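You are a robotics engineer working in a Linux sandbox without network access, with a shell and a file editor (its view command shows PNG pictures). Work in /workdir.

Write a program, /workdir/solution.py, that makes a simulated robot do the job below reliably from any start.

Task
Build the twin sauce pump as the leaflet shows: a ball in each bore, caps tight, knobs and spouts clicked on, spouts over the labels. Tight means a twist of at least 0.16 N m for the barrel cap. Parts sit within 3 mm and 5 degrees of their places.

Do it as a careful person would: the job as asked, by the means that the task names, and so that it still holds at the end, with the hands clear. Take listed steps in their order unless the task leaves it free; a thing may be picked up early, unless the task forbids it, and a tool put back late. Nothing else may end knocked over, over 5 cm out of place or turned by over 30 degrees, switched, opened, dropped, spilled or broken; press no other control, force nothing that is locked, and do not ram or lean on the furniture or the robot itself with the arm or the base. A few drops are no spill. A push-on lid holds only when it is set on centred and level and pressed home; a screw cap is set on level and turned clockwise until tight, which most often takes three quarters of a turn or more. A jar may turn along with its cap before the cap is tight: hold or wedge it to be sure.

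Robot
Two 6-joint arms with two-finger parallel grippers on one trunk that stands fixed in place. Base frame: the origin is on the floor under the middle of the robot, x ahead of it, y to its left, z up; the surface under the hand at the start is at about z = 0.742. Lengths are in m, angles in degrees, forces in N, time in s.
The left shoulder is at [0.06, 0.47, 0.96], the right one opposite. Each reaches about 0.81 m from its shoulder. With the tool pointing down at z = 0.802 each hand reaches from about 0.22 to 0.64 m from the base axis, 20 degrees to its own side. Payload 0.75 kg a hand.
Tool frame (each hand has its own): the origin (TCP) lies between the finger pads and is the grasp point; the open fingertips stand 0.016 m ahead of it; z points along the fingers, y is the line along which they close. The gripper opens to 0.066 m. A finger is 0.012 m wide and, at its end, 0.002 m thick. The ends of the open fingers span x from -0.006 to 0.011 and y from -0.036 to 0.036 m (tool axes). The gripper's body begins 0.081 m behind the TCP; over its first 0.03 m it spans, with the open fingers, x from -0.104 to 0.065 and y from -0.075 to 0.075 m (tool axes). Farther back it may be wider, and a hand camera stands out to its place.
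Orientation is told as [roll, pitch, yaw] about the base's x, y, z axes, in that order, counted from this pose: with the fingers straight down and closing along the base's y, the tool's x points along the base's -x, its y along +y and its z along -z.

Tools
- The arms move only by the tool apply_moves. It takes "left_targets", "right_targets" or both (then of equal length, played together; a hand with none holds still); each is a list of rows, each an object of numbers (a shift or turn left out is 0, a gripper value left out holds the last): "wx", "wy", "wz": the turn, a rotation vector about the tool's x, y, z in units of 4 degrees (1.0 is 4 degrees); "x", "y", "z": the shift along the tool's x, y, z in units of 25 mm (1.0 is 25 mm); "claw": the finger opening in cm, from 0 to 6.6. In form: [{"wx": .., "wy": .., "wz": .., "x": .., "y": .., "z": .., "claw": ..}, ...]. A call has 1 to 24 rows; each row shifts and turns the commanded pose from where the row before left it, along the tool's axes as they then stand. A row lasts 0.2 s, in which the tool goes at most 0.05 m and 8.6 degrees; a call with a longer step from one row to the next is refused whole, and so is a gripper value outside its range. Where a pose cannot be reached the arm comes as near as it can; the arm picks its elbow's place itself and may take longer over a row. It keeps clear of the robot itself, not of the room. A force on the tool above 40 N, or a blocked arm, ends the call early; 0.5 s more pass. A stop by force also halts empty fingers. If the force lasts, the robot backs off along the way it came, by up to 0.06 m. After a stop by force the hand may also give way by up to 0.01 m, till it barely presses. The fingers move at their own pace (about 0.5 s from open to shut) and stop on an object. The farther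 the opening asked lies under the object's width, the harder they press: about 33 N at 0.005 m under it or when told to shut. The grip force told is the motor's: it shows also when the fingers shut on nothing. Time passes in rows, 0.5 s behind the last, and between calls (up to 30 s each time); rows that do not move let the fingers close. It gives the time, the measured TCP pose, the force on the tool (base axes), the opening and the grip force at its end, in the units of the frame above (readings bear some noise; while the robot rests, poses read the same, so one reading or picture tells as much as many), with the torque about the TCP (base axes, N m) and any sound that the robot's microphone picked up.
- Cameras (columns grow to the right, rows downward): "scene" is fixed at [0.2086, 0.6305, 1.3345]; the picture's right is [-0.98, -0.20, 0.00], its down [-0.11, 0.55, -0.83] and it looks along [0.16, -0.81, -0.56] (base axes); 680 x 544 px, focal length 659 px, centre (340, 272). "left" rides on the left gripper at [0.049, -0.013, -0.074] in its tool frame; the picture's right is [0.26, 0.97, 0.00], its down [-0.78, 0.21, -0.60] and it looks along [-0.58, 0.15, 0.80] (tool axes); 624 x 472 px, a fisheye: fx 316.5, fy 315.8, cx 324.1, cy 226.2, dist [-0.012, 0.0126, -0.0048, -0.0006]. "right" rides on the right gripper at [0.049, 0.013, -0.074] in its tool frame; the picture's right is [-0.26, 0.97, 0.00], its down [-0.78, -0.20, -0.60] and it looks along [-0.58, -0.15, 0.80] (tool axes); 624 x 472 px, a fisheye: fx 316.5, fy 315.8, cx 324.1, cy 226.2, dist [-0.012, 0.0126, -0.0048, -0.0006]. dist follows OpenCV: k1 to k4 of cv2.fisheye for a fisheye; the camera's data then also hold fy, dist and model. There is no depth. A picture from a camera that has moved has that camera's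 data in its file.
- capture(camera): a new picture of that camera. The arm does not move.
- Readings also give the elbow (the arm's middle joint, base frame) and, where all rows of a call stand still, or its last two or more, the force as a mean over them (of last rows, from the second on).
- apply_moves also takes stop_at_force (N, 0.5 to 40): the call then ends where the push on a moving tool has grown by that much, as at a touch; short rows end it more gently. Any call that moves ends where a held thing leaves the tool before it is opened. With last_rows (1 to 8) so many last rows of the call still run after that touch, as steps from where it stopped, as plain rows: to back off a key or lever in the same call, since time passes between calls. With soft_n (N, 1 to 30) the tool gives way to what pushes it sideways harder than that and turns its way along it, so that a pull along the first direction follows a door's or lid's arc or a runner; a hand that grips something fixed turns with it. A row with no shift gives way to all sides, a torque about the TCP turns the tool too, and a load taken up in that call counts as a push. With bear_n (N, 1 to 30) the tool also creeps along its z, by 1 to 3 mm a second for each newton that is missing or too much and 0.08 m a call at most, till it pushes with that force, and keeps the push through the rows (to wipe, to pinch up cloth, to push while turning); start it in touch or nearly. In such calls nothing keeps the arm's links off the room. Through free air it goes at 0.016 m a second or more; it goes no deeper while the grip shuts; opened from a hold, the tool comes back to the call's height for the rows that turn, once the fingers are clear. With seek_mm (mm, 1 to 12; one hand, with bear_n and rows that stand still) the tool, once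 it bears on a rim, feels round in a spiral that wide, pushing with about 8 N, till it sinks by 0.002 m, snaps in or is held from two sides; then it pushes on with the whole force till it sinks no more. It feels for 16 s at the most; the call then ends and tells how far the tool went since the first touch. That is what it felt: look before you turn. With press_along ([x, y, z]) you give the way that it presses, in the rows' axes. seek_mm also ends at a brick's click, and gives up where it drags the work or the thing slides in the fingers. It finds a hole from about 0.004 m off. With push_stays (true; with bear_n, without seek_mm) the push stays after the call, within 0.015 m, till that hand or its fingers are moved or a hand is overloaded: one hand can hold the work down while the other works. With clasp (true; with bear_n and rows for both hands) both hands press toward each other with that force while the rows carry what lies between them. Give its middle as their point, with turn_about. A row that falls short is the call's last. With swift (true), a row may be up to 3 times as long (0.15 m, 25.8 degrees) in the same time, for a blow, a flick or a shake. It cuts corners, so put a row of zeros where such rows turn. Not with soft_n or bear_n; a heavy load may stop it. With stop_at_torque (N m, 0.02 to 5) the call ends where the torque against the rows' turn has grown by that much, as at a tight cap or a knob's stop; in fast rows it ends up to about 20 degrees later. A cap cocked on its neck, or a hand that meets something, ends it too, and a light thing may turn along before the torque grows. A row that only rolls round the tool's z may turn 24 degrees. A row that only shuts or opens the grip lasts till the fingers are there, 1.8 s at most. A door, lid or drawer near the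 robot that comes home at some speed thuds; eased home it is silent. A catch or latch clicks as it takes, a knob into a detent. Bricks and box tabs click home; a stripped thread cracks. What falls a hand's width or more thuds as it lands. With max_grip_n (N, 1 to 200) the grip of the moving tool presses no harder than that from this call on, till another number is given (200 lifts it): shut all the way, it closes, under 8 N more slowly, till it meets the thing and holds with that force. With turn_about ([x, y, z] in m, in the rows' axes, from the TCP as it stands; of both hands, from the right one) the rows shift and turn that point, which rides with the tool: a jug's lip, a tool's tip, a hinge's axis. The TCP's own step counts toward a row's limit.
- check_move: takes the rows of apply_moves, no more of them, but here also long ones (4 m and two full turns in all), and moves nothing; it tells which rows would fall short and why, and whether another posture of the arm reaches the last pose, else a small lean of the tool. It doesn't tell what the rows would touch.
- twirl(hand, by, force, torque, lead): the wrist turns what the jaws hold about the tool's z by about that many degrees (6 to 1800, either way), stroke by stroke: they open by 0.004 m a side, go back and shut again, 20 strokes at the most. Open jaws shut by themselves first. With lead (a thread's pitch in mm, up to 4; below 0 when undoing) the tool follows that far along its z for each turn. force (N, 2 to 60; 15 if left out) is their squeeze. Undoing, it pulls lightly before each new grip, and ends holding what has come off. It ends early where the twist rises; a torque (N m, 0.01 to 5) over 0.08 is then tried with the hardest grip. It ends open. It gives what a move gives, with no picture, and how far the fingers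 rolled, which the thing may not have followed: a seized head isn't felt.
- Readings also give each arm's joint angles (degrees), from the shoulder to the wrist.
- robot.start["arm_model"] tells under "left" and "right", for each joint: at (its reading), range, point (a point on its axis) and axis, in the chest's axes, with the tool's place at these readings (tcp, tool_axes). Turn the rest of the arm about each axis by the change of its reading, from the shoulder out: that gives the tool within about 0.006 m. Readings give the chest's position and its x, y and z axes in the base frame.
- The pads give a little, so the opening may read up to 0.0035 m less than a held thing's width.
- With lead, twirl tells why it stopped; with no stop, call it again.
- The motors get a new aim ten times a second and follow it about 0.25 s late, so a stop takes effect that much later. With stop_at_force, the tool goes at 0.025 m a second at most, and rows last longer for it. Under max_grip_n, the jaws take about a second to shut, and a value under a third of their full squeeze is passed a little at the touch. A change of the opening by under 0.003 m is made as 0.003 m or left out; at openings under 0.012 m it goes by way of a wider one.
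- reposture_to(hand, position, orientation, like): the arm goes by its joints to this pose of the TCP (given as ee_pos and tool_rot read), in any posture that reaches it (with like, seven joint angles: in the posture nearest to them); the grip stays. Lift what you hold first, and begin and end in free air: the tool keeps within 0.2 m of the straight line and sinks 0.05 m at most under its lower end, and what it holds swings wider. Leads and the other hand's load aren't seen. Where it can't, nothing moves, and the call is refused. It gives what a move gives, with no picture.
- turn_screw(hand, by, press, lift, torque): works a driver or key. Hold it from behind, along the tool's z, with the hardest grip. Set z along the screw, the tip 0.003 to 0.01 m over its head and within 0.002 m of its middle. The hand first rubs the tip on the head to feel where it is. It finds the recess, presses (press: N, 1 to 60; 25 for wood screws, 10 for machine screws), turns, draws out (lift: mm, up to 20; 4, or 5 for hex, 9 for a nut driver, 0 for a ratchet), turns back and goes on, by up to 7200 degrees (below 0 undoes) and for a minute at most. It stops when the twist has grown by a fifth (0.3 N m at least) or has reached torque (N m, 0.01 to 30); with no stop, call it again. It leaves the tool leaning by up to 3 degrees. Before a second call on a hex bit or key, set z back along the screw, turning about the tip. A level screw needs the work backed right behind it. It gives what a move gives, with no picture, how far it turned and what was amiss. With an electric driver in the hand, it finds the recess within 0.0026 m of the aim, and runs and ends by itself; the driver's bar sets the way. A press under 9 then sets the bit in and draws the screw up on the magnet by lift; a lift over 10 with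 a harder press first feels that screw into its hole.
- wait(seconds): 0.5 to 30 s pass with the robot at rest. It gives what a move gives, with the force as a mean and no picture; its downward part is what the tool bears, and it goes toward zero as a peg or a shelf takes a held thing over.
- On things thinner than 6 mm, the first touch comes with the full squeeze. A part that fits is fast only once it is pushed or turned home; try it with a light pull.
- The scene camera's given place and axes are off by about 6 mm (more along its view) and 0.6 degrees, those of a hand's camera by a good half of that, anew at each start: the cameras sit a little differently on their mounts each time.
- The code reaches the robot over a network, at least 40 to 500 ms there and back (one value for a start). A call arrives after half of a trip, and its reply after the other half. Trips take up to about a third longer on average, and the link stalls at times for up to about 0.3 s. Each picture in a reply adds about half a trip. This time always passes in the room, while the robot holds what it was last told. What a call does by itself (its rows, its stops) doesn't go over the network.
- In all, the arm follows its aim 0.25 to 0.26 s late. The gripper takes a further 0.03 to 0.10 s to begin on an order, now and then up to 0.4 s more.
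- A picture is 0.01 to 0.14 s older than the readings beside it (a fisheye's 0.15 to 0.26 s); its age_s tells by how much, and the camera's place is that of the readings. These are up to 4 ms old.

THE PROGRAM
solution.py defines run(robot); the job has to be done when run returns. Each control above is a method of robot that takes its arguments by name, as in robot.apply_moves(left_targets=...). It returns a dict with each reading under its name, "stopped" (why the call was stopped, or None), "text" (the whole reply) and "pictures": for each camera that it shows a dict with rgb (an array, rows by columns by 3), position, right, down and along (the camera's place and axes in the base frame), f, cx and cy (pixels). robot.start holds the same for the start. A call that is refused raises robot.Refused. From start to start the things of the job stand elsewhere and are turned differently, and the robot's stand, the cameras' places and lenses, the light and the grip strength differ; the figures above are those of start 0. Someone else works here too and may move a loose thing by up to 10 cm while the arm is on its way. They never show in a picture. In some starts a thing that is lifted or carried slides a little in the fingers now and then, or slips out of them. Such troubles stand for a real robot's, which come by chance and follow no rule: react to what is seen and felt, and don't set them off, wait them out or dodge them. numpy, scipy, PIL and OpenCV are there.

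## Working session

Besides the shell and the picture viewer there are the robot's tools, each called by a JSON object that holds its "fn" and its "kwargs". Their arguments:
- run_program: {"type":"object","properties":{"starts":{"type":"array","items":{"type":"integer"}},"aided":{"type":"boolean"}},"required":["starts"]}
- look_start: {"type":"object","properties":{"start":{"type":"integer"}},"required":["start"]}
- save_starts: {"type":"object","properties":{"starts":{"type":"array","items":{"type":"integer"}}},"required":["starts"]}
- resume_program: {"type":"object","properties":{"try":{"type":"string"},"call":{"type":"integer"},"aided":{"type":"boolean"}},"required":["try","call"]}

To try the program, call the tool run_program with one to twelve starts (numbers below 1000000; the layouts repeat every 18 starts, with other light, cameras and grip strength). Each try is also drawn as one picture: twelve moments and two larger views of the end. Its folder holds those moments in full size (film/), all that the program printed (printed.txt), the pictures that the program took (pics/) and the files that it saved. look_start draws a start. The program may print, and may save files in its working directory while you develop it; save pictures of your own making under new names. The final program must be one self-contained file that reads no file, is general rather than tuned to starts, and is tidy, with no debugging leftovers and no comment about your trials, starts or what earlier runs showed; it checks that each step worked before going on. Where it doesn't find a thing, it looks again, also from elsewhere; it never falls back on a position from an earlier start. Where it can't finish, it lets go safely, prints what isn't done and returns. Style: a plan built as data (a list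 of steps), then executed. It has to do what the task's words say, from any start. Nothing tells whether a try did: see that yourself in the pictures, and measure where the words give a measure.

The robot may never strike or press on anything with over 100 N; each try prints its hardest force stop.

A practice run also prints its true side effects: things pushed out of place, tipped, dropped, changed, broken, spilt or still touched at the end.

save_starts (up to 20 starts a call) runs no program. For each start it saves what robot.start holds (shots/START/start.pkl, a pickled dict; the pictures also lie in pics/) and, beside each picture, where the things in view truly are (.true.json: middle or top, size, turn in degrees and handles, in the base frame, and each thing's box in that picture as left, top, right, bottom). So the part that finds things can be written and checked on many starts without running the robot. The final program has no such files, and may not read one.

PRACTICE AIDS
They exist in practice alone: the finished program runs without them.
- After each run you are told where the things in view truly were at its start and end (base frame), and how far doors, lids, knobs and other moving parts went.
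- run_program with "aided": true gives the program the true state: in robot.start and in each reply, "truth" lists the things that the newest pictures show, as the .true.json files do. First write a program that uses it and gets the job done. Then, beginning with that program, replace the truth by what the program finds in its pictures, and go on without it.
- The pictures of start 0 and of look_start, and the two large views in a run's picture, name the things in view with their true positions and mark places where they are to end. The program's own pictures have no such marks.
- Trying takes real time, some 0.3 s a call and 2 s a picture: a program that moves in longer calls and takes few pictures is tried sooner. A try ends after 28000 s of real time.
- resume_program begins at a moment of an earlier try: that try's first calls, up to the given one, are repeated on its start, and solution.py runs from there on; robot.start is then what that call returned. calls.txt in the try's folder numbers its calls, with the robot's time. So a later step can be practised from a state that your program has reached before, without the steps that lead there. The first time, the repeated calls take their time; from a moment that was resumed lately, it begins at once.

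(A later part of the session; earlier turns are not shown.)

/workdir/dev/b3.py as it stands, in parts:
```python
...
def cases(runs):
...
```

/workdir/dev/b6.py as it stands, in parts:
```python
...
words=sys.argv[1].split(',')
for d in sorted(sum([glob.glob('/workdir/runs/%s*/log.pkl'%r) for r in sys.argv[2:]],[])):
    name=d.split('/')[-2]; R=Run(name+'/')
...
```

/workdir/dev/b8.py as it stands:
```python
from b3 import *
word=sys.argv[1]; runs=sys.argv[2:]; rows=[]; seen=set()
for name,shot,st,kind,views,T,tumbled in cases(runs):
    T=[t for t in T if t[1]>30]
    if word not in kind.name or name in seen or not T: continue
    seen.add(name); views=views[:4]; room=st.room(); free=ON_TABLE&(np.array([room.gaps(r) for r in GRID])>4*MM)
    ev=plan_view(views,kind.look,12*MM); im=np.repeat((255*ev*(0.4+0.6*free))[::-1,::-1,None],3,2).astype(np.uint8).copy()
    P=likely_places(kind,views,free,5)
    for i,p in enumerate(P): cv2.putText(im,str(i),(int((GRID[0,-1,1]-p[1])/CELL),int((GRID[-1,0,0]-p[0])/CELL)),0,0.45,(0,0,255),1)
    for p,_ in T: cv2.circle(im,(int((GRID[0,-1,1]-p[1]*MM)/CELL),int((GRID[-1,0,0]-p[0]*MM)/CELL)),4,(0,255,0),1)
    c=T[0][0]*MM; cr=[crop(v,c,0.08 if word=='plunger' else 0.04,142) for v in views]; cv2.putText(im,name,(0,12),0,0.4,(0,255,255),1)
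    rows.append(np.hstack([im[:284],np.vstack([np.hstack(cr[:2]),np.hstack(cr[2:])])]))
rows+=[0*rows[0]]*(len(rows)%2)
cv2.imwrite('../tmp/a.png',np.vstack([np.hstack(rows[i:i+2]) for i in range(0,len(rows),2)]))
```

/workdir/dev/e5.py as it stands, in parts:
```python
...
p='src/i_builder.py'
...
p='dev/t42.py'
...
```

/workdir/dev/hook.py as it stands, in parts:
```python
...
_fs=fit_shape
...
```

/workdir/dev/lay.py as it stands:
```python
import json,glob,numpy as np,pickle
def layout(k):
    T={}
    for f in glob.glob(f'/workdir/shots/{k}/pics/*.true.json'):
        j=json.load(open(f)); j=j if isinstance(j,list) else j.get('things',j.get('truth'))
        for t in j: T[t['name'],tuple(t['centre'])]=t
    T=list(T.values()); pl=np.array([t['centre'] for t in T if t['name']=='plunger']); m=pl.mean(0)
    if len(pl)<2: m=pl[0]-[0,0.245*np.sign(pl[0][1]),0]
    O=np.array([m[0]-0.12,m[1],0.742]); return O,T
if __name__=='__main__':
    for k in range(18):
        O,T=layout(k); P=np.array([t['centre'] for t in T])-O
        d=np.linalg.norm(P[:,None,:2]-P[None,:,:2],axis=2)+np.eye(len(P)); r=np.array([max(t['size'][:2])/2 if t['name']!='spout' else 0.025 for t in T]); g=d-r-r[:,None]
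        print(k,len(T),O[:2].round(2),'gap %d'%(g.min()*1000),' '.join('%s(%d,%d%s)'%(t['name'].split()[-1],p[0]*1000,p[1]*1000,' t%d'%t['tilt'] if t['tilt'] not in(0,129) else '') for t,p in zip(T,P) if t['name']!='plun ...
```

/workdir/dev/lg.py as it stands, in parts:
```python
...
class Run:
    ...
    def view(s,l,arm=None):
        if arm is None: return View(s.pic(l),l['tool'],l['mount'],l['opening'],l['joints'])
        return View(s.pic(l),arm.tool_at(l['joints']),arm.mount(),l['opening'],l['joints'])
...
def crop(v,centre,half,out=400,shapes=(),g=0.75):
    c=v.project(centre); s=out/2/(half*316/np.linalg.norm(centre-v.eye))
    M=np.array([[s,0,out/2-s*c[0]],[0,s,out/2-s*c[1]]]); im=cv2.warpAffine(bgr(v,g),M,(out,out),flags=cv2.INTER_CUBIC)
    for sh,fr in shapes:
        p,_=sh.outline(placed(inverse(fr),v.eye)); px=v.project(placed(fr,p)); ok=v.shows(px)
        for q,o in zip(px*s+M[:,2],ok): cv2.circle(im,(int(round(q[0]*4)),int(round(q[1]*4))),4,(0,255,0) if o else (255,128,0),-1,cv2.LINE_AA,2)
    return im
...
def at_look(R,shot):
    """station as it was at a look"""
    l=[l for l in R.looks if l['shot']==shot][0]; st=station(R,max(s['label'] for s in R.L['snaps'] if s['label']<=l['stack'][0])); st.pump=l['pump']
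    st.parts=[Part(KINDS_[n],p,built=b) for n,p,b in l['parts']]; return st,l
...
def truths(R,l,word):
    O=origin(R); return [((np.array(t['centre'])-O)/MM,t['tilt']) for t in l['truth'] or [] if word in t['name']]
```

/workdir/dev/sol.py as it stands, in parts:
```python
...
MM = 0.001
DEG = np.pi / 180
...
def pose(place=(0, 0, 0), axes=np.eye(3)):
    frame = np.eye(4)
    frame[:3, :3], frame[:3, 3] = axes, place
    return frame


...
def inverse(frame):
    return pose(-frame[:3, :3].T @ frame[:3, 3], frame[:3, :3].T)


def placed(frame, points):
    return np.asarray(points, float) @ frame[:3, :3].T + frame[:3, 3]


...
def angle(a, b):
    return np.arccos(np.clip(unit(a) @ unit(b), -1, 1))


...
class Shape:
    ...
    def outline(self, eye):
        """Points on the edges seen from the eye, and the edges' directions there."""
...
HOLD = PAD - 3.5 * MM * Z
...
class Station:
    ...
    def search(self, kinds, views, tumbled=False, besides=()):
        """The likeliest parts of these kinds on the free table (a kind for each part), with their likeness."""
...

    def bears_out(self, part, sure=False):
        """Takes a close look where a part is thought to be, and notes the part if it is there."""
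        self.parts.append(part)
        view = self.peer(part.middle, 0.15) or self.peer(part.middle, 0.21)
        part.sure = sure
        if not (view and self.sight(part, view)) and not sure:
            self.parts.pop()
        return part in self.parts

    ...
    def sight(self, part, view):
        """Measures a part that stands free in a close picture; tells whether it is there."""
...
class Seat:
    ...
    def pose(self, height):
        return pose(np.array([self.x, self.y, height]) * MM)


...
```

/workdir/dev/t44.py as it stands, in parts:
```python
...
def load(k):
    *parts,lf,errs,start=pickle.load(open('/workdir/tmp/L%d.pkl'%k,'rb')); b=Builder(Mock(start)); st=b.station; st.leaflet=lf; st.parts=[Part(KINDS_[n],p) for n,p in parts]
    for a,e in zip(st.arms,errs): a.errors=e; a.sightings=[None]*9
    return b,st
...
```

View /workdir/tmp/a.png

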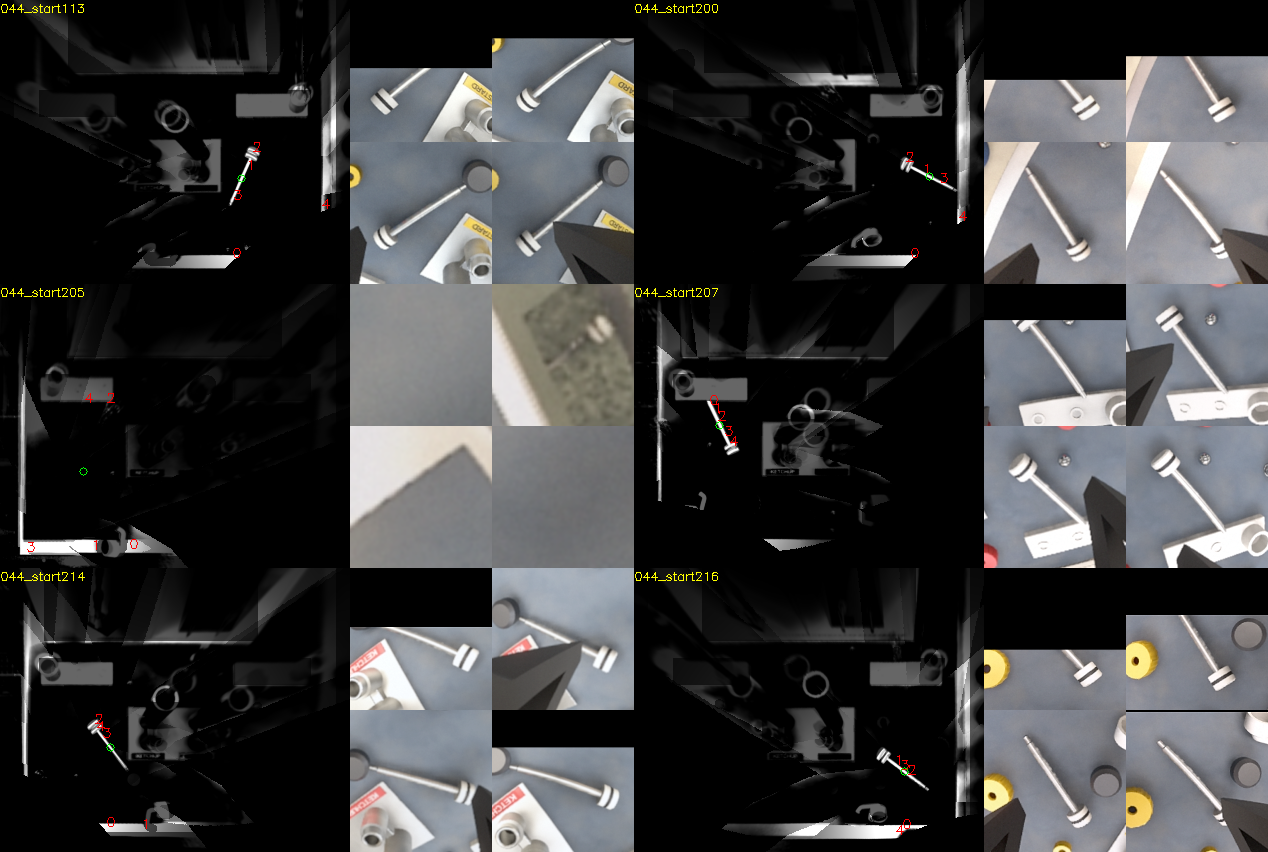

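```bash
cd /workdir/dev && cat > b9.py <<'EOF'
# search and close look on seeks for a lying part
from b3 import *
word=sys.argv[1]; count={}
for name,shot,st,kind,views,T,tumbled in cases(sys.argv[2:]):
    T=[t for t in T if t[1]>30 and t[0][2]>0]
    if word not in kind.name or not T: continue
    count[name]=count.get(name,0)+1
    if count[name]>3: continue
    res=[]
    for n in (4,9,14):
        if n>len(views) and n>4: break
        t=time.time(); f=st.search([kind],views[:n],True); t=time.time()-t
        if f: m,p=f[0]; e=min(np.linalg.norm((q-p.middle/MM)[:2]) for q,_ in T); res.append('%d: %.2f e%.0f t%.0f %.0fs'%(n,m,e,p.tilt/DEG,t))
        else: res.append('%d: none'%n); continue
        if e<6 and m>0.45: break
    print(name,shot,[(np.round(p).astype(int).tolist(),round(t)) for p,t in T][:1],' | '.join(res),flush=True)
EOF
(python3 b9.py knob 044 > ../tmp/b9k.txt 2>&1 &) ; python3 b9.py plunger 044_start113 044_start207 044_start216; cat ../tmp/b9k.txt; python3 b8.py knob 044
```

```text
044_start113 36 [([-29, -134, 9], 95)] 4: 0.46 e4 t95 2s
044_start113 41 [([-29, -134, 9], 95)] 4: 0.51 e2 t95 2s
044_start113 60 [([-29, -134, 9], 95)] 4: 0.57 e15 t95 1s
044_start207 34 [([45, 177, 14], 89)] 4: 0.58 e6 t95 3s
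044_start207 40 [([-22, 157, 9], 95)] 4: 0.43 e3 t95 3s | 9: 0.45 e3 t95 4s
044_start207 60 [([-22, 157, 9], 95)] 4: 0.55 e6 t95 2s
044_start216 38 [([-78, -192, 9], 95)] 4: 0.43 e2 t95 2s | 9: 0.42 e1 t95 4s | 14: 0.43 e2 t95 4s
044_start216 55 [([-78, -192, 9], 95)] 4: 0.29 e361 t95 1s | 9: 0.43 e2 t95 2s | 14: 0.39 e0 t95 2s
044_start216 73 [([-78, -192, 9], 95)] 4: 0.27 e53 t0 1s | 9: 0.41 e2 t95 2s | 14: 0.41 e2 t95 3s
044_start113 177 [([-129, 7, 16], 54)] 4: 0.73 e1 t180 2s
044_start200 123 [([24, 228, 17], 90)] 4: 0.66 e1 t180 2s
044_start200 130 [([24, 228, 17], 90)] 4: 0.68 e1 t180 2s
044_start200 137 [([24, 228, 17], 90)] 4: 0.59 e386 t90 1s
044_start210 114 [([14, -228, 16], 54)] 4: 0.72 e1 t180 2s
044_start210 121 [([14, -228, 16], 54)] 4: 0.72 e2 t180 2s
044_start210 127 [([14, -228, 16], 54)] 4: 0.56 e400 t90 2s
```

View /workdir/tmp/a.png

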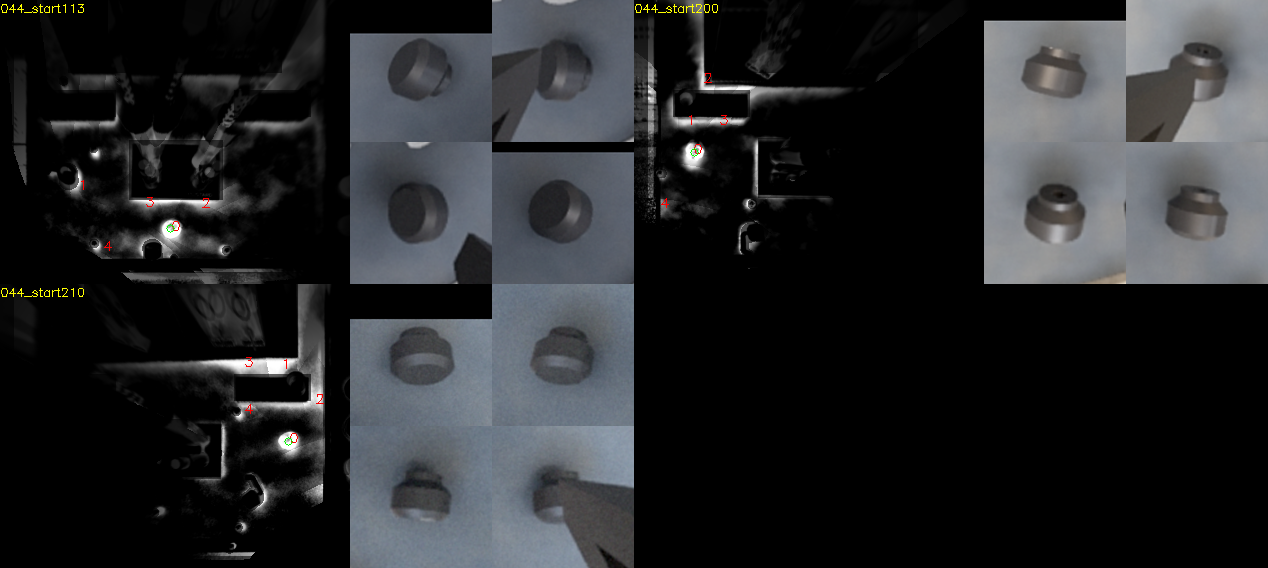

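```bash
cd /workdir/dev && cat > b10.py <<'EOF'
# close looks at a lying part: collect
from lg import *
import sys
word=sys.argv[1]; out=[]
for d in sorted(sum([glob.glob('/workdir/runs/%s*/log.pkl'%r) for r in sys.argv[2:]],[])):
    name=d.split('/')[-2]; R=Run(name+'/')
    for l in R.looks:
        if not l['truth'] or not (l['stack'][-1]=='take' or l['stack'][-2:]==('bears_out','peer')): continue
        st,_=at_look(R,l['shot']); aim=placed(l['tool'],HOLD); loose=[p for p in st.parts if not p.built]
        if not loose: continue
        part=st.parts[-1] if l['stack'][-1]=='peer' else min(loose,key=lambda p:np.linalg.norm((p.place-aim)[:2]))
        if word not in part.kind.name: continue
        p,tilt=min(truths(R,l,word),key=lambda t:np.linalg.norm((t[0]-part.middle/MM)[:2]),default=(np.full(3,999.),0))
        out.append((name,l['shot'],l['stack'][-1],st.parts.index(part),p,tilt,np.linalg.norm((p-part.middle/MM)[:2])))
pickle.dump(out,open('../tmp/close_%s.pkl'%word,'wb')); print(len(out),sum(o[6]<25 for o in out),sum(o[6]<25 and o[5]>30 for o in out))
EOF
python3 b10.py knob 044; python3 b10.py plunger 044; cat > b11.py <<'EOF'
# python3 b11.py word [true|false]: sight on collected close looks
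from lg import *
import sys,sol
word=sys.argv[1]; which=sys.argv[2] if len(sys.argv)>2 else 'true'; F=[]; _fs=sol.fit_shape
def fs(shape,g,views,*a,**k):
    f=_fs(shape,g,views,*a,**k); F.append((f,f.match*min(1,f.count/(0.5*len(shape.outline(placed(inverse(f.pose),views[0].eye))[0]))))); return f
sol.fit_shape=fs; ims=[]; RR={}; lines=[]
C=pickle.load(open('../tmp/close_%s.pkl'%word,'rb'))
C=[c for c in C if (c[6]<25 and c[5]>30 if which=='true' else c[6]<25 and c[5]<30 if which=='up' else c[6]>=25)]
for name,shot,how,i,p,tilt,e in C[::max(1,len(C)//20)]:
    R=RR.setdefault(name,None) or Run(name+'/'); RR[name]=R; st,l=at_look(R,shot); v=R.view(l); part=st.parts[i]; part.tumbled=True; F.clear(); ok=st.sight(part,v); best={}
    for f,s in F:
        c=int(round(angle(f.pose[:3,2],Z)/DEG/45))*45; best[c]=max(best.get(c,(0,None)),(s,f.pose),key=lambda x:x[0])
    lines.append('%s %d %s %s t%.0f/%.0f e%.0f '%(name[9:],shot,how[0],'ok' if ok else 'NO',part.tilt/DEG,tilt,np.linalg.norm((p-part.middle/MM)[:2]))+' '.join('%d:%.2f'%(c,x[0]) for c,x in sorted(best.items())))
    fr=best.get(int(round(tilt/45))*45,(0,None))[1]
    ims.append(crop(v,p*MM if e<25 else part.middle,part.kind.shape.span*1.25,250,[(part.kind.shape,fr)] if fr is not None else []))
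print('\n'.join(' || '.join(lines[i:i+2]) for i in range(0,len(lines),2)))
ims=ims[:15]; ims+=[0*ims[0]]*(-len(ims)%5); cv2.imwrite('../tmp/a.png',np.vstack([np.hstack(ims[i:i+5]) for i in range(0,len(ims),5)]))
EOF
python3 b11.py knob
```

```text
84 29 18
116 50 30
113 181 p ok t54/54 e0 0:0.48 45:0.80 180:0.66 || 113 182 t ok t55/54 e1 0:0.18 45:0.73 180:0.32
113 184 t ok t58/59 e0 45:0.89 90:0.44 180:0.30 || 200 127 p NO t180/90 e1 0:0.27 45:0.30 180:0.36
200 148 p NO t180/90 e6 0:0.29 45:0.33 180:0.35 || 200 172 p NO t180/90 e1 0:0.27 45:0.32 180:0.41
200 192 p ok t90/90 e0 0:0.31 45:0.38 90:0.89 180:0.43 || 200 193 t ok t90/90 e0 0:0.35 45:0.38 90:0.70 180:0.47
210 118 p NO t180/54 e1 0:0.42 45:0.39 180:0.55 || 210 139 p NO t50/54 e12 0:0.39 45:0.41 180:0.51
210 169 p NO t180/54 e2 0:0.39 45:0.42 180:0.51 || 210 177 p NO t50/54 e15 0:0.43 45:0.43 90:0.40 180:0.55
210 198 p NO t50/54 e12 0:0.40 45:0.38 180:0.52 || 210 220 p NO t50/54 e13 0:0.46 45:0.42 180:0.54
210 240 p NO t50/54 e12 0:0.39 45:0.42 180:0.48 || 210 262 p ok t54/54 e0 0:0.43 45:0.75 180:0.51
210 263 t ok t54/54 e0 0:0.40 45:0.76 180:0.57 || 210 265 t ok t54/54 e1 0:0.42 45:0.87 180:0.57
```

View /workdir/tmp/a.png

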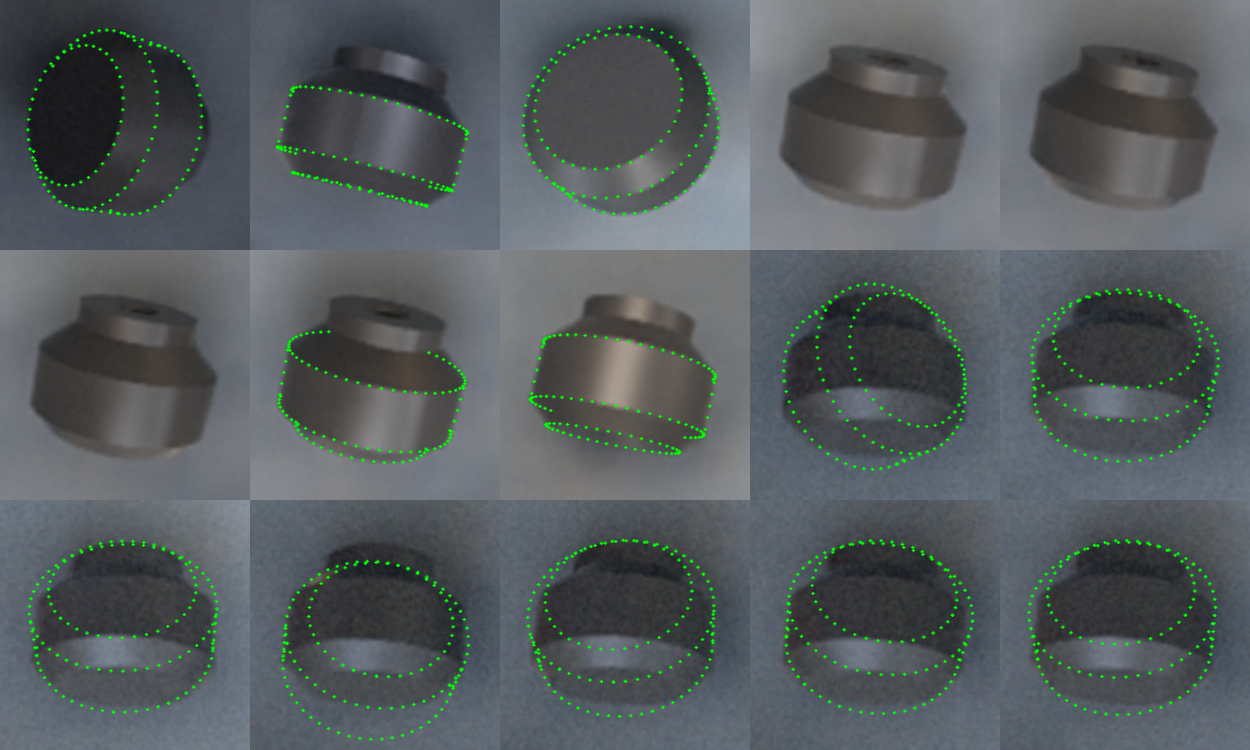

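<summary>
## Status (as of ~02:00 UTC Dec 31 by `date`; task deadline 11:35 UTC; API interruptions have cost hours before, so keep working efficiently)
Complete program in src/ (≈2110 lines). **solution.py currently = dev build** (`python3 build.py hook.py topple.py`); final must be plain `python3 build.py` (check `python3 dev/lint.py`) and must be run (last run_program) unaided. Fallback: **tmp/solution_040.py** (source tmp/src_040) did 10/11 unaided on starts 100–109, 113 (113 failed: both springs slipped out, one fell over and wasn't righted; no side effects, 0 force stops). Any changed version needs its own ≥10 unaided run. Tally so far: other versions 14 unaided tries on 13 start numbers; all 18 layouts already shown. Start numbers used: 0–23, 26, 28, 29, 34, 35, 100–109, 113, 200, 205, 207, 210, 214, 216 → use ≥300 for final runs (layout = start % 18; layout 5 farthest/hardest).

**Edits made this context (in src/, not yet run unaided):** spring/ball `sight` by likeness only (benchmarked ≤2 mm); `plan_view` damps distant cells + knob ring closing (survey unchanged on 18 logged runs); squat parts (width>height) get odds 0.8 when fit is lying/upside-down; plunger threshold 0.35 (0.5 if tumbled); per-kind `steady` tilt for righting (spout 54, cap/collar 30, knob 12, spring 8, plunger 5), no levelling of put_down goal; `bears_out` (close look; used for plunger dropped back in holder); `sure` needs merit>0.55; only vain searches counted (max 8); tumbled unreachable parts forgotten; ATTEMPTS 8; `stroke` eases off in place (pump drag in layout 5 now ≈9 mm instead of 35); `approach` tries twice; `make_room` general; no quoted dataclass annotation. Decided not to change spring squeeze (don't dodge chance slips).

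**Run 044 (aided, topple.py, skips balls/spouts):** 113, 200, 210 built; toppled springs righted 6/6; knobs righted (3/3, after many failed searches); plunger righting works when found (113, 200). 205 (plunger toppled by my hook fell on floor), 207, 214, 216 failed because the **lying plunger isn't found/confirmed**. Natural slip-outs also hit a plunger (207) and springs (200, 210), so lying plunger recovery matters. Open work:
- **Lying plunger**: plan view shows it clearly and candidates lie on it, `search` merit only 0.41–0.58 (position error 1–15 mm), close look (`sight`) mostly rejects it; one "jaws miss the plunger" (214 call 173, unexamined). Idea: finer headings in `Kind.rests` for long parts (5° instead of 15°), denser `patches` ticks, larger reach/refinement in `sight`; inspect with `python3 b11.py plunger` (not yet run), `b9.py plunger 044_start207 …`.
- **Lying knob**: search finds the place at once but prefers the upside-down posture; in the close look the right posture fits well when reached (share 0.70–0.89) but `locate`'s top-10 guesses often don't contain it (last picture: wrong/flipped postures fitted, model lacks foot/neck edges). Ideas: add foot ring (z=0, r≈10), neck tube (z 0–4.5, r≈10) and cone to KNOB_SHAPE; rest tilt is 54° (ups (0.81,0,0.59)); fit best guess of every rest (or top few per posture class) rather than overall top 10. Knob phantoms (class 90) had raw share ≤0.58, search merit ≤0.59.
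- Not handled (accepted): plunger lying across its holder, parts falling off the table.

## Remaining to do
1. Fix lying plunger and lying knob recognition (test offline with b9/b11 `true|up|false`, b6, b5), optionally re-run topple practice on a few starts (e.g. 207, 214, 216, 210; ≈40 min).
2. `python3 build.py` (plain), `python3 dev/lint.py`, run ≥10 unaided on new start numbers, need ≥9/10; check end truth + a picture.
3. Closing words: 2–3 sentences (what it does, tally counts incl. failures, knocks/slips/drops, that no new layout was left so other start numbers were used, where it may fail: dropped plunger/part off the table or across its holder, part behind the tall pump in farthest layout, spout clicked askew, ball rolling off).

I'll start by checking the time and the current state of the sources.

```bash
cd /workdir; ls; ls src dev; wc -l src/*.py; cat build.py
```

```text
build.py
dev
pics
runs
shots
solution.py
src
start0
tmp
dev:
D14.npy
D16.npy
E007.pkl
M.pkl
P.pkl
P0.pkl
S.pkl
SP.pkl
b1.py
b10.py
b11.py
b2.py
b3.py
b4.py
b5.py
b6.py
b7.py
b8.py
b9.py
base.py
drop.py
e1.py
e10.py
e2.py
e3.py
e4.py
e5.py
e6.py
e7.py
e8.py
e9.py
ed.py
fit0.py
hook.py
hook_old.py
lay.py
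lg.py
lint.py
pf.py
r34.sh
rays.txt
rp.py
s1.py
s10.py
s11.py
s12.py
s13.py
s14.py
s15.py
s2.py
s3.py
s4.py
s5.py
s6.py
s7.py
s8.py
s9.py
sol.py
t1.py
t10.py
t11.py
t12.py
t13.py
t14.py
t15.py
t16.py
t17.py
t18.py
t19.py
t2.py
t20.py
t21.py
t22.py
t23.py
t24.py
t25.py
t26.py
t27.py
t2b.py
t3.py
t30.py
t31.py
t32.py
t33.py
t34.py
t35.py
t36.py
t37.py
t38.py
t39.py
t4.py
t40.py
t41.py
t42.py
t43.py
t44.py
t45.py
t5.py
t50.py
t51.py
t52.py
t53.py
t54.py
t55.py
t56.py
t57.py
t58.py
t59.py
t6.py
t60.py
t61.py
t62.py
t63.py
t64.py
t65.py
t66.py
t7.py
t8.py
t9.py
topple.py
ut.py
v1.py
v2.py
v3.py
v4.py
v5.py
v6.py
x1.py
x2.py
x3.py
x4.py
x5.py
x6.py
x7.py
x8.py

src:
a_geometry.py
b_shapes.py
c_models.py
d_vision.py
d_z_search.py
e_arm.py
f_room.py
g_grips.py
h_station.py
i_builder.py
j_plan.py
   101 src/a_geometry.py
   111 src/b_shapes.py
    95 src/c_models.py
   223 src/d_vision.py
   105 src/d_z_search.py
   273 src/e_arm.py
    84 src/f_room.py
   221 src/g_grips.py
   302 src/h_station.py
   536 src/i_builder.py
    62 src/j_plan.py
  2113 total
import sys,glob,pickle,base64,zlib
parts=[open(f).read() for f in sorted(glob.glob('/workdir/src/*.py'))]
open('/workdir/dev/sol.py','w').write(''.join(parts))
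extra=[]
for a in sys.argv[1:]:
    if '@' in a:
        run,label=a.split('@'); L=pickle.load(open(glob.glob(f'/workdir/runs/{run}*/log.pkl')[0],'rb'))
        d=[s for s in L['snaps'] if str(s['label'])==label][-1]; print('resume',glob.glob(f'/workdir/runs/{run}*')[0].split('/')[-1],'call',d['call'])
        extra.append('SNAP=%r\n'%base64.b64encode(zlib.compress(pickle.dumps(d))).decode())
    elif '#' in a:
        extra.append('SNAP=%r\n'%base64.b64encode(zlib.compress(open('/workdir/tmp/%s_%s.snap'%tuple(a.split('#')),'rb').read())).decode())
    else: extra.append(open('/workdir/dev/'+a).read())
open('/workdir/solution.py','w').write(''.join(parts+extra))
```

```bash
cd /workdir; cat src/b_shapes.py src/c_models.py
```

```text
# ---------------------------------------------------------------------------------------------
# Shapes
# ---------------------------------------------------------------------------------------------

def along(a, b, spacing):
    count = max(2, int(np.linalg.norm(b - a) / spacing))
    shares = (np.arange(count) + 0.5) / count
    return a + shares[:, None] * (b - a), np.tile(unit(b - a), (count, 1))


def around(centre, axis, radius, spacing):
    u = unit(np.cross(axis, X if abs(axis[0]) < 0.9 else Y))
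    v = np.cross(axis, u)
    angles = np.linspace(0, 2 * np.pi, max(12, int(2 * np.pi * radius / spacing)), endpoint=False)
    cos, sin = np.cos(angles)[:, None], np.sin(angles)[:, None]
    return centre + radius * (cos * u + sin * v), cos * v - sin * u


class Shape:
    """The edges and solids of a thing in its own frame, given in mm.

    rings: level circles (x, y, z, radius); lines: pairs of ends; tubes: solid cylinders (end, end,
    radius); cores: cylinders that hide what is behind them but show no edge. Of a ragged thing
    only the silhouette counts.
    """

    def __init__(self, rings=(), lines=(), tubes=(), cores=(), spacing=2.0, ragged=False):
        self.spacing, self.ragged = spacing * MM, ragged
        self.edges = [around(np.array(ring[:3]) * MM, Z, ring[3] * MM, self.spacing) for ring in rings]
        self.edges += [along(np.array(a) * MM, np.array(b) * MM, self.spacing) for a, b in lines]
        self.tubes = [(np.array(a) * MM, np.array(b) * MM, r * MM) for a, b, r in tubes]
        self.solids = self.tubes + [(np.array(a) * MM, np.array(b) * MM, r * MM) for a, b, r in cores]
        self.skin = np.vstack([around(centre, unit(b - a), radius, 8 * MM)[0] for a, b, radius in self.solids
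                               for centre in np.linspace(a, b, int(np.linalg.norm(b - a) / 0.015) + 2)])
        self.middle = (self.skin.min(0) + self.skin.max(0)) / 2
        self.span = np.linalg.norm(self.skin - self.middle, axis=1).max()

    def outline(self, eye):
        """Points on the edges seen from the eye, and the edges' directions there."""
        edges = list(self.edges)
        for a, b, radius in self.tubes:
            axis = unit(b - a)
            offset = eye - a - axis * ((eye - a) @ axis)
            cos = radius / np.linalg.norm(offset)
            if cos < 0.95:
                for side in (-1, 1):
                    out = cos * unit(offset) + side * np.sqrt(1 - cos ** 2) * np.cross(axis, unit(offset))
                    edges.append(along(a + radius * out, b + radius * out, self.spacing))
        points, tangents = (np.vstack(column) for column in zip(*edges))
        seen = ~self.hides(2 * points - eye if self.ragged else points, eye, -0.5 * MM)
        return points[seen], tangents[seen]

    def patches(self, eye):
        """Points that are seen on the thing, and points that are seen just beside it."""
        sight = unit(self.middle - eye)
        u = unit(np.cross(sight, [0.6, 0.8, 0]))
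        ticks = np.linspace(-1, 1, 19) * (self.span + 5 * MM)
        points = self.middle + (ticks[:, None, None] * u + ticks[:, None] * np.cross(sight, u)).reshape(-1, 3)
        behind = eye + 2 * (points - eye)
        on, fringe, near = (self.hides(behind, eye, margin * MM) for margin in (-0.5, 1, 5))
        return points[on], points[near & ~fringe]

    def posts(self, frame):
        """Upright cylinders (x, y, radius, top) that cover the thing."""
        posts = []
        for a, b, radius in self.solids:
            a, b = placed(frame, [a, b])
            slant = np.hypot(*(b - a)[:2])
            rise = radius * slant / np.linalg.norm(b - a)
            centres = np.linspace(a, b, int(slant / radius) + 2) if slant > 2 * MM else [max(a, b, key=lambda c: c[2])]
            posts += [(*centre[:2], radius, centre[2] + rise) for centre in centres]
        return posts

    def gap(self, points):
        """About how near these points come to the thing."""
        gaps = []
        for a, b, radius in self.solids:
            offsets, axis = points - (a + b) / 2, unit(b - a)
            heights = offsets @ axis
            sideways = np.linalg.norm(offsets - heights[:, None] * axis, axis=1) - radius
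            gaps.append(np.maximum(sideways, np.abs(heights) - np.linalg.norm(b - a) / 2).min())
        return min(gaps)

    def hides(self, points, eye, margin):
        """Which of the points lie behind a solid that is grown by the margin."""
        hidden = np.zeros(len(points), bool)
        sight = eye - points
        for a, b, radius in self.solids:
            axis, length = unit(b - a), np.linalg.norm(b - a)
            height, climb = (points - a) @ axis, sight @ axis + 1e-12
            start, run = points - a - height[:, None] * axis, sight - climb[:, None] * axis
            square, mixed = (run ** 2).sum(1) + 1e-12, (start * run).sum(1)
            root = mixed ** 2 - square * ((start ** 2).sum(1) - (radius + margin) ** 2)
            half = np.sqrt(np.maximum(root, 0))
            low, high = (-margin - height) / climb, (length + margin - height) / climb
            enter = np.maximum(np.maximum((-mixed - half) / square, np.minimum(low, high)), 0)
            leave = np.minimum(np.minimum((-mixed + half) / square, np.maximum(low, high)), 1)
            hidden |= (root > 0) & (leave > enter)
        return hidden


def post(bottom, top, radius, x=0, y=0):
    return (x, y, bottom), (x, y, top), radius


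def rectangle(x0, x1, y0, y1, z):
    corners = [(x0, y0, z), (x1, y0, z), (x1, y1, z), (x0, y1, z)]
    return list(zip(corners, corners[1:] + corners[:1]))


TABLE_HEIGHT = 0.742
PLATE_TOP = 5.0
BARREL_X, OUTLET_X, SIDE_Y = 25.0, -21.1, 50.0
BARREL_TOP, OUTLET_TOP = 85.4, 49.2
LABEL = (-54.8, -40.0, 15.9, 84.1, 5.7)
LEAFLET_FOOT, LEAFLET_LEAN, LEAFLET_WIDTH, LEAFLET_TOP = 0.187, 30 * DEG, 0.42, 0.262


def pump_shape():
    rings, tubes, cores = [], [], []
    lines = rectangle(-54.6, 54.6, -89.4, 89.4, PLATE_TOP)
    for side in (-1, 1):
        y = side * SIDE_Y
        lines += rectangle(*LABEL[:2], side * LABEL[2], side * LABEL[3], LABEL[4])
        rings += [(BARREL_X, y, z, r) for z, r in ((PLATE_TOP, 17.8), (BARREL_TOP, 17.3), (BARREL_TOP - 1.7, 12.8))]
        rings += [(OUTLET_X, y, z, r) for z, r in ((PLATE_TOP, 15.4), (OUTLET_TOP - 0.5, 12), (OUTLET_TOP - 0.9, 8.3))]
        tubes += [post(PLATE_TOP, BARREL_TOP - 1.5, 17.8, BARREL_X, y), post(PLATE_TOP, 34, 15.4, OUTLET_X, y),
                  post(37, OUTLET_TOP - 1, 12, OUTLET_X, y)]
        cores.append(post(33, 38, 12, OUTLET_X, y))
    return Shape(rings, lines, tubes, cores=cores, spacing=3.5)


PUMP = pump_shape()


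@dataclass(frozen=True, eq=False)
class Kind:
    """A kind of part. Its frame has the origin under its middle and z up, as it is built in."""
    name: str
    look: str           # what tells it from the table: red, yellow, light, dark or shiny
    shape: Shape
    width: float        # between the jaws
    height: float
    grip: float         # where the pads hold it, above its foot
    squeeze: float      # N
    steady: float       # the tilt from which it can be brought onto its foot
    ups: tuple          # the directions in its frame that may point up where it lies

    def grounded(self, frame):
        """The pose raised or lowered so that the part touches the mat."""
        return raised(frame, -min(frame[2, 3], placed(frame, self.shape.skin)[:, 2].min()))

    @cached_property
    def rests(self):
        """The poses in which it may lie, with its middle over the origin; the first one is upright."""
        poses = []
        for up in self.ups:
            axes = turn(np.pi * X) if up[2] == -1 else aligning(np.array(up, float), Z)
            rest = self.grounded(pose(axes=axes) @ pose(-self.shape.middle))
            alike = self is not SPOUT and not any(up[:2])
            poses += [spun(heading * Z) @ rest for heading in ([0] if alike else np.arange(0, 360, 15) * DEG)]
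        return poses


def kind(name, look, shape, width, height, grip, squeeze, steady, lying=()):
    return Kind(name, look, shape, width * MM, height * MM, grip * MM, squeeze, steady * DEG, ((0, 0, 1), *lying))


CAP_SHAPE = Shape([(0, 0, 17, 21.8), (0, 0, 0, 22.9), (0, 0, 17, 5.5)], tubes=[post(0, 14, 22.9)], cores=[post(14, 17, 21.8)])
COLLAR_SHAPE = Shape([(0, 0, 11.5, 12.3), (0, 0, 0.3, 12.3), (0, 0, 12, 5.2)], tubes=[post(0, 11.8, 12.3)], spacing=1.5)
KNOB_SHAPE = Shape([(0, 0, 25, 12.95), (0, 0, 20.9, 16.85), (0, 0, 9.5, 16.85)], tubes=[post(9.5, 20.9, 16.85)],
                   cores=[post(20.9, 25, 12.95), post(0, 9.5, 9)])
SPOUT_SHAPE = Shape([(0, 0, 0, 16), (0, 0, 0, 12.7), (0, 0, 19.1, 16)],
                    tubes=[post(0, 19.1, 16), ((-3, 0, 33.5), (-33, 0, 37.3), 4.5), ((-36.9, 0, 35.1), (-41.3, 0, 27), 4.5)],
                    cores=[post(19.1, 23, 11), post(23, 33, 4.5), ((-33, 0, 37.3), (-36.9, 0, 35.1), 4.5)])
SPRING_SHAPE = Shape([(0, 0, 0.5, 8.8), (0, 0, 35.3, 8.8)], tubes=[post(0.5, 35.3, 8.8)], spacing=1.5, ragged=True)
PLUNGER_SHAPE = Shape([(0, 0, z, r) for z, r in ((8, 12.4), (11.2, 12.4), (18, 12.4), (18, 4.4), (111.8, 4.35), (120.8, 3), (122, 2))],
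                      tubes=[post(2, 18, 12.4), post(18, 111.8, 4.35), post(113, 120.8, 3)], cores=[post(0, 2, 11)])

# Of a ball, only the side that mirrors the room stands out; the rest mirrors the mat.
BALL = kind("ball", "shiny", Shape([(0, 0, 10.3, 5.8)], cores=[post(6.8, 13.8, 5.8)]), 14, 14, 7.5, 15, 0)
SPOUT = kind("spout", "light", SPOUT_SHAPE, 32, 43, 13, 200, 54,
             [(x, side * y, z) for x, y, z in ((-0.1, 0.77, -0.63), (0.24, 0.96, -0.09)) for side in (-1, 1)])
PLUNGER = kind("plunger", "light", PLUNGER_SHAPE, 8.7, 122, 78, 200, 5, [(1, 0, -0.09)])
CAPS = {colour: kind(f"{colour} cap", colour, CAP_SHAPE, 46, 17, 8, 200, 30, [X, -Z]) for colour in ("red", "yellow")}
SPRING = kind("spring", "shiny", SPRING_SHAPE, 18, 36, 22, 12, 8, [X])
COLLARS = {colour: kind(f"{colour} collar", colour, COLLAR_SHAPE, 24.6, 12, 6.5, 20, 30, [X]) for colour in ("red", "yellow")}
KNOB = kind("knob", "dark", KNOB_SHAPE, 33.7, 25, 14, 200, 12, [(0.77, 0, 0.64), X, -Z])

# The finger on the tool's +y side with the jaws shut: edges that its camera sees sharply, and the
# corners of its tip, shank and root.
FINGER_EDGES = [((5.5, -0.05, 15.65), (-0.5, -0.05, 15.6)), ((-2.3, 0.16, 13.5), (-24.1, 6.24, -46.9)),
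                ((0.05, 2.39, -7.2), (-15.8, 6.81, -51.1)), ((8.6, 2.44, 14.1), (15.8, 18.83, -22.3))]
FINGER_TIP = [(-1.6, 0, 15.6), (8.3, 0, 15.6), (-1.6, 1.8, 15.6), (8.3, 1.8, 15.6)]
FINGER_SHANK = [(-17.8, 4.5, -29.5), (19, 4.5, -29.5), (-17.8, 18, -29.5), (17.2, 22.1, -29.5)]
FINGER_ROOT = [(-27, 7, -55), (29, 7, -55), (-27, 27, -55), (29, 28, -55), (25, 27, -40), (25, 5.5, -40),
               (-25, 7, -81), (24, 7, -81), (-25, 28, -81), (24, 28, -81)]
PAD = np.array([3.3, 0, 15.6]) * MM
HOLD = PAD - 3.5 * MM * Z
WIDEST = 66 * MM


def finger(points, opening, side):
    return (np.array(points) * MM + opening / 2 * Y) * [1, side, 1]
```

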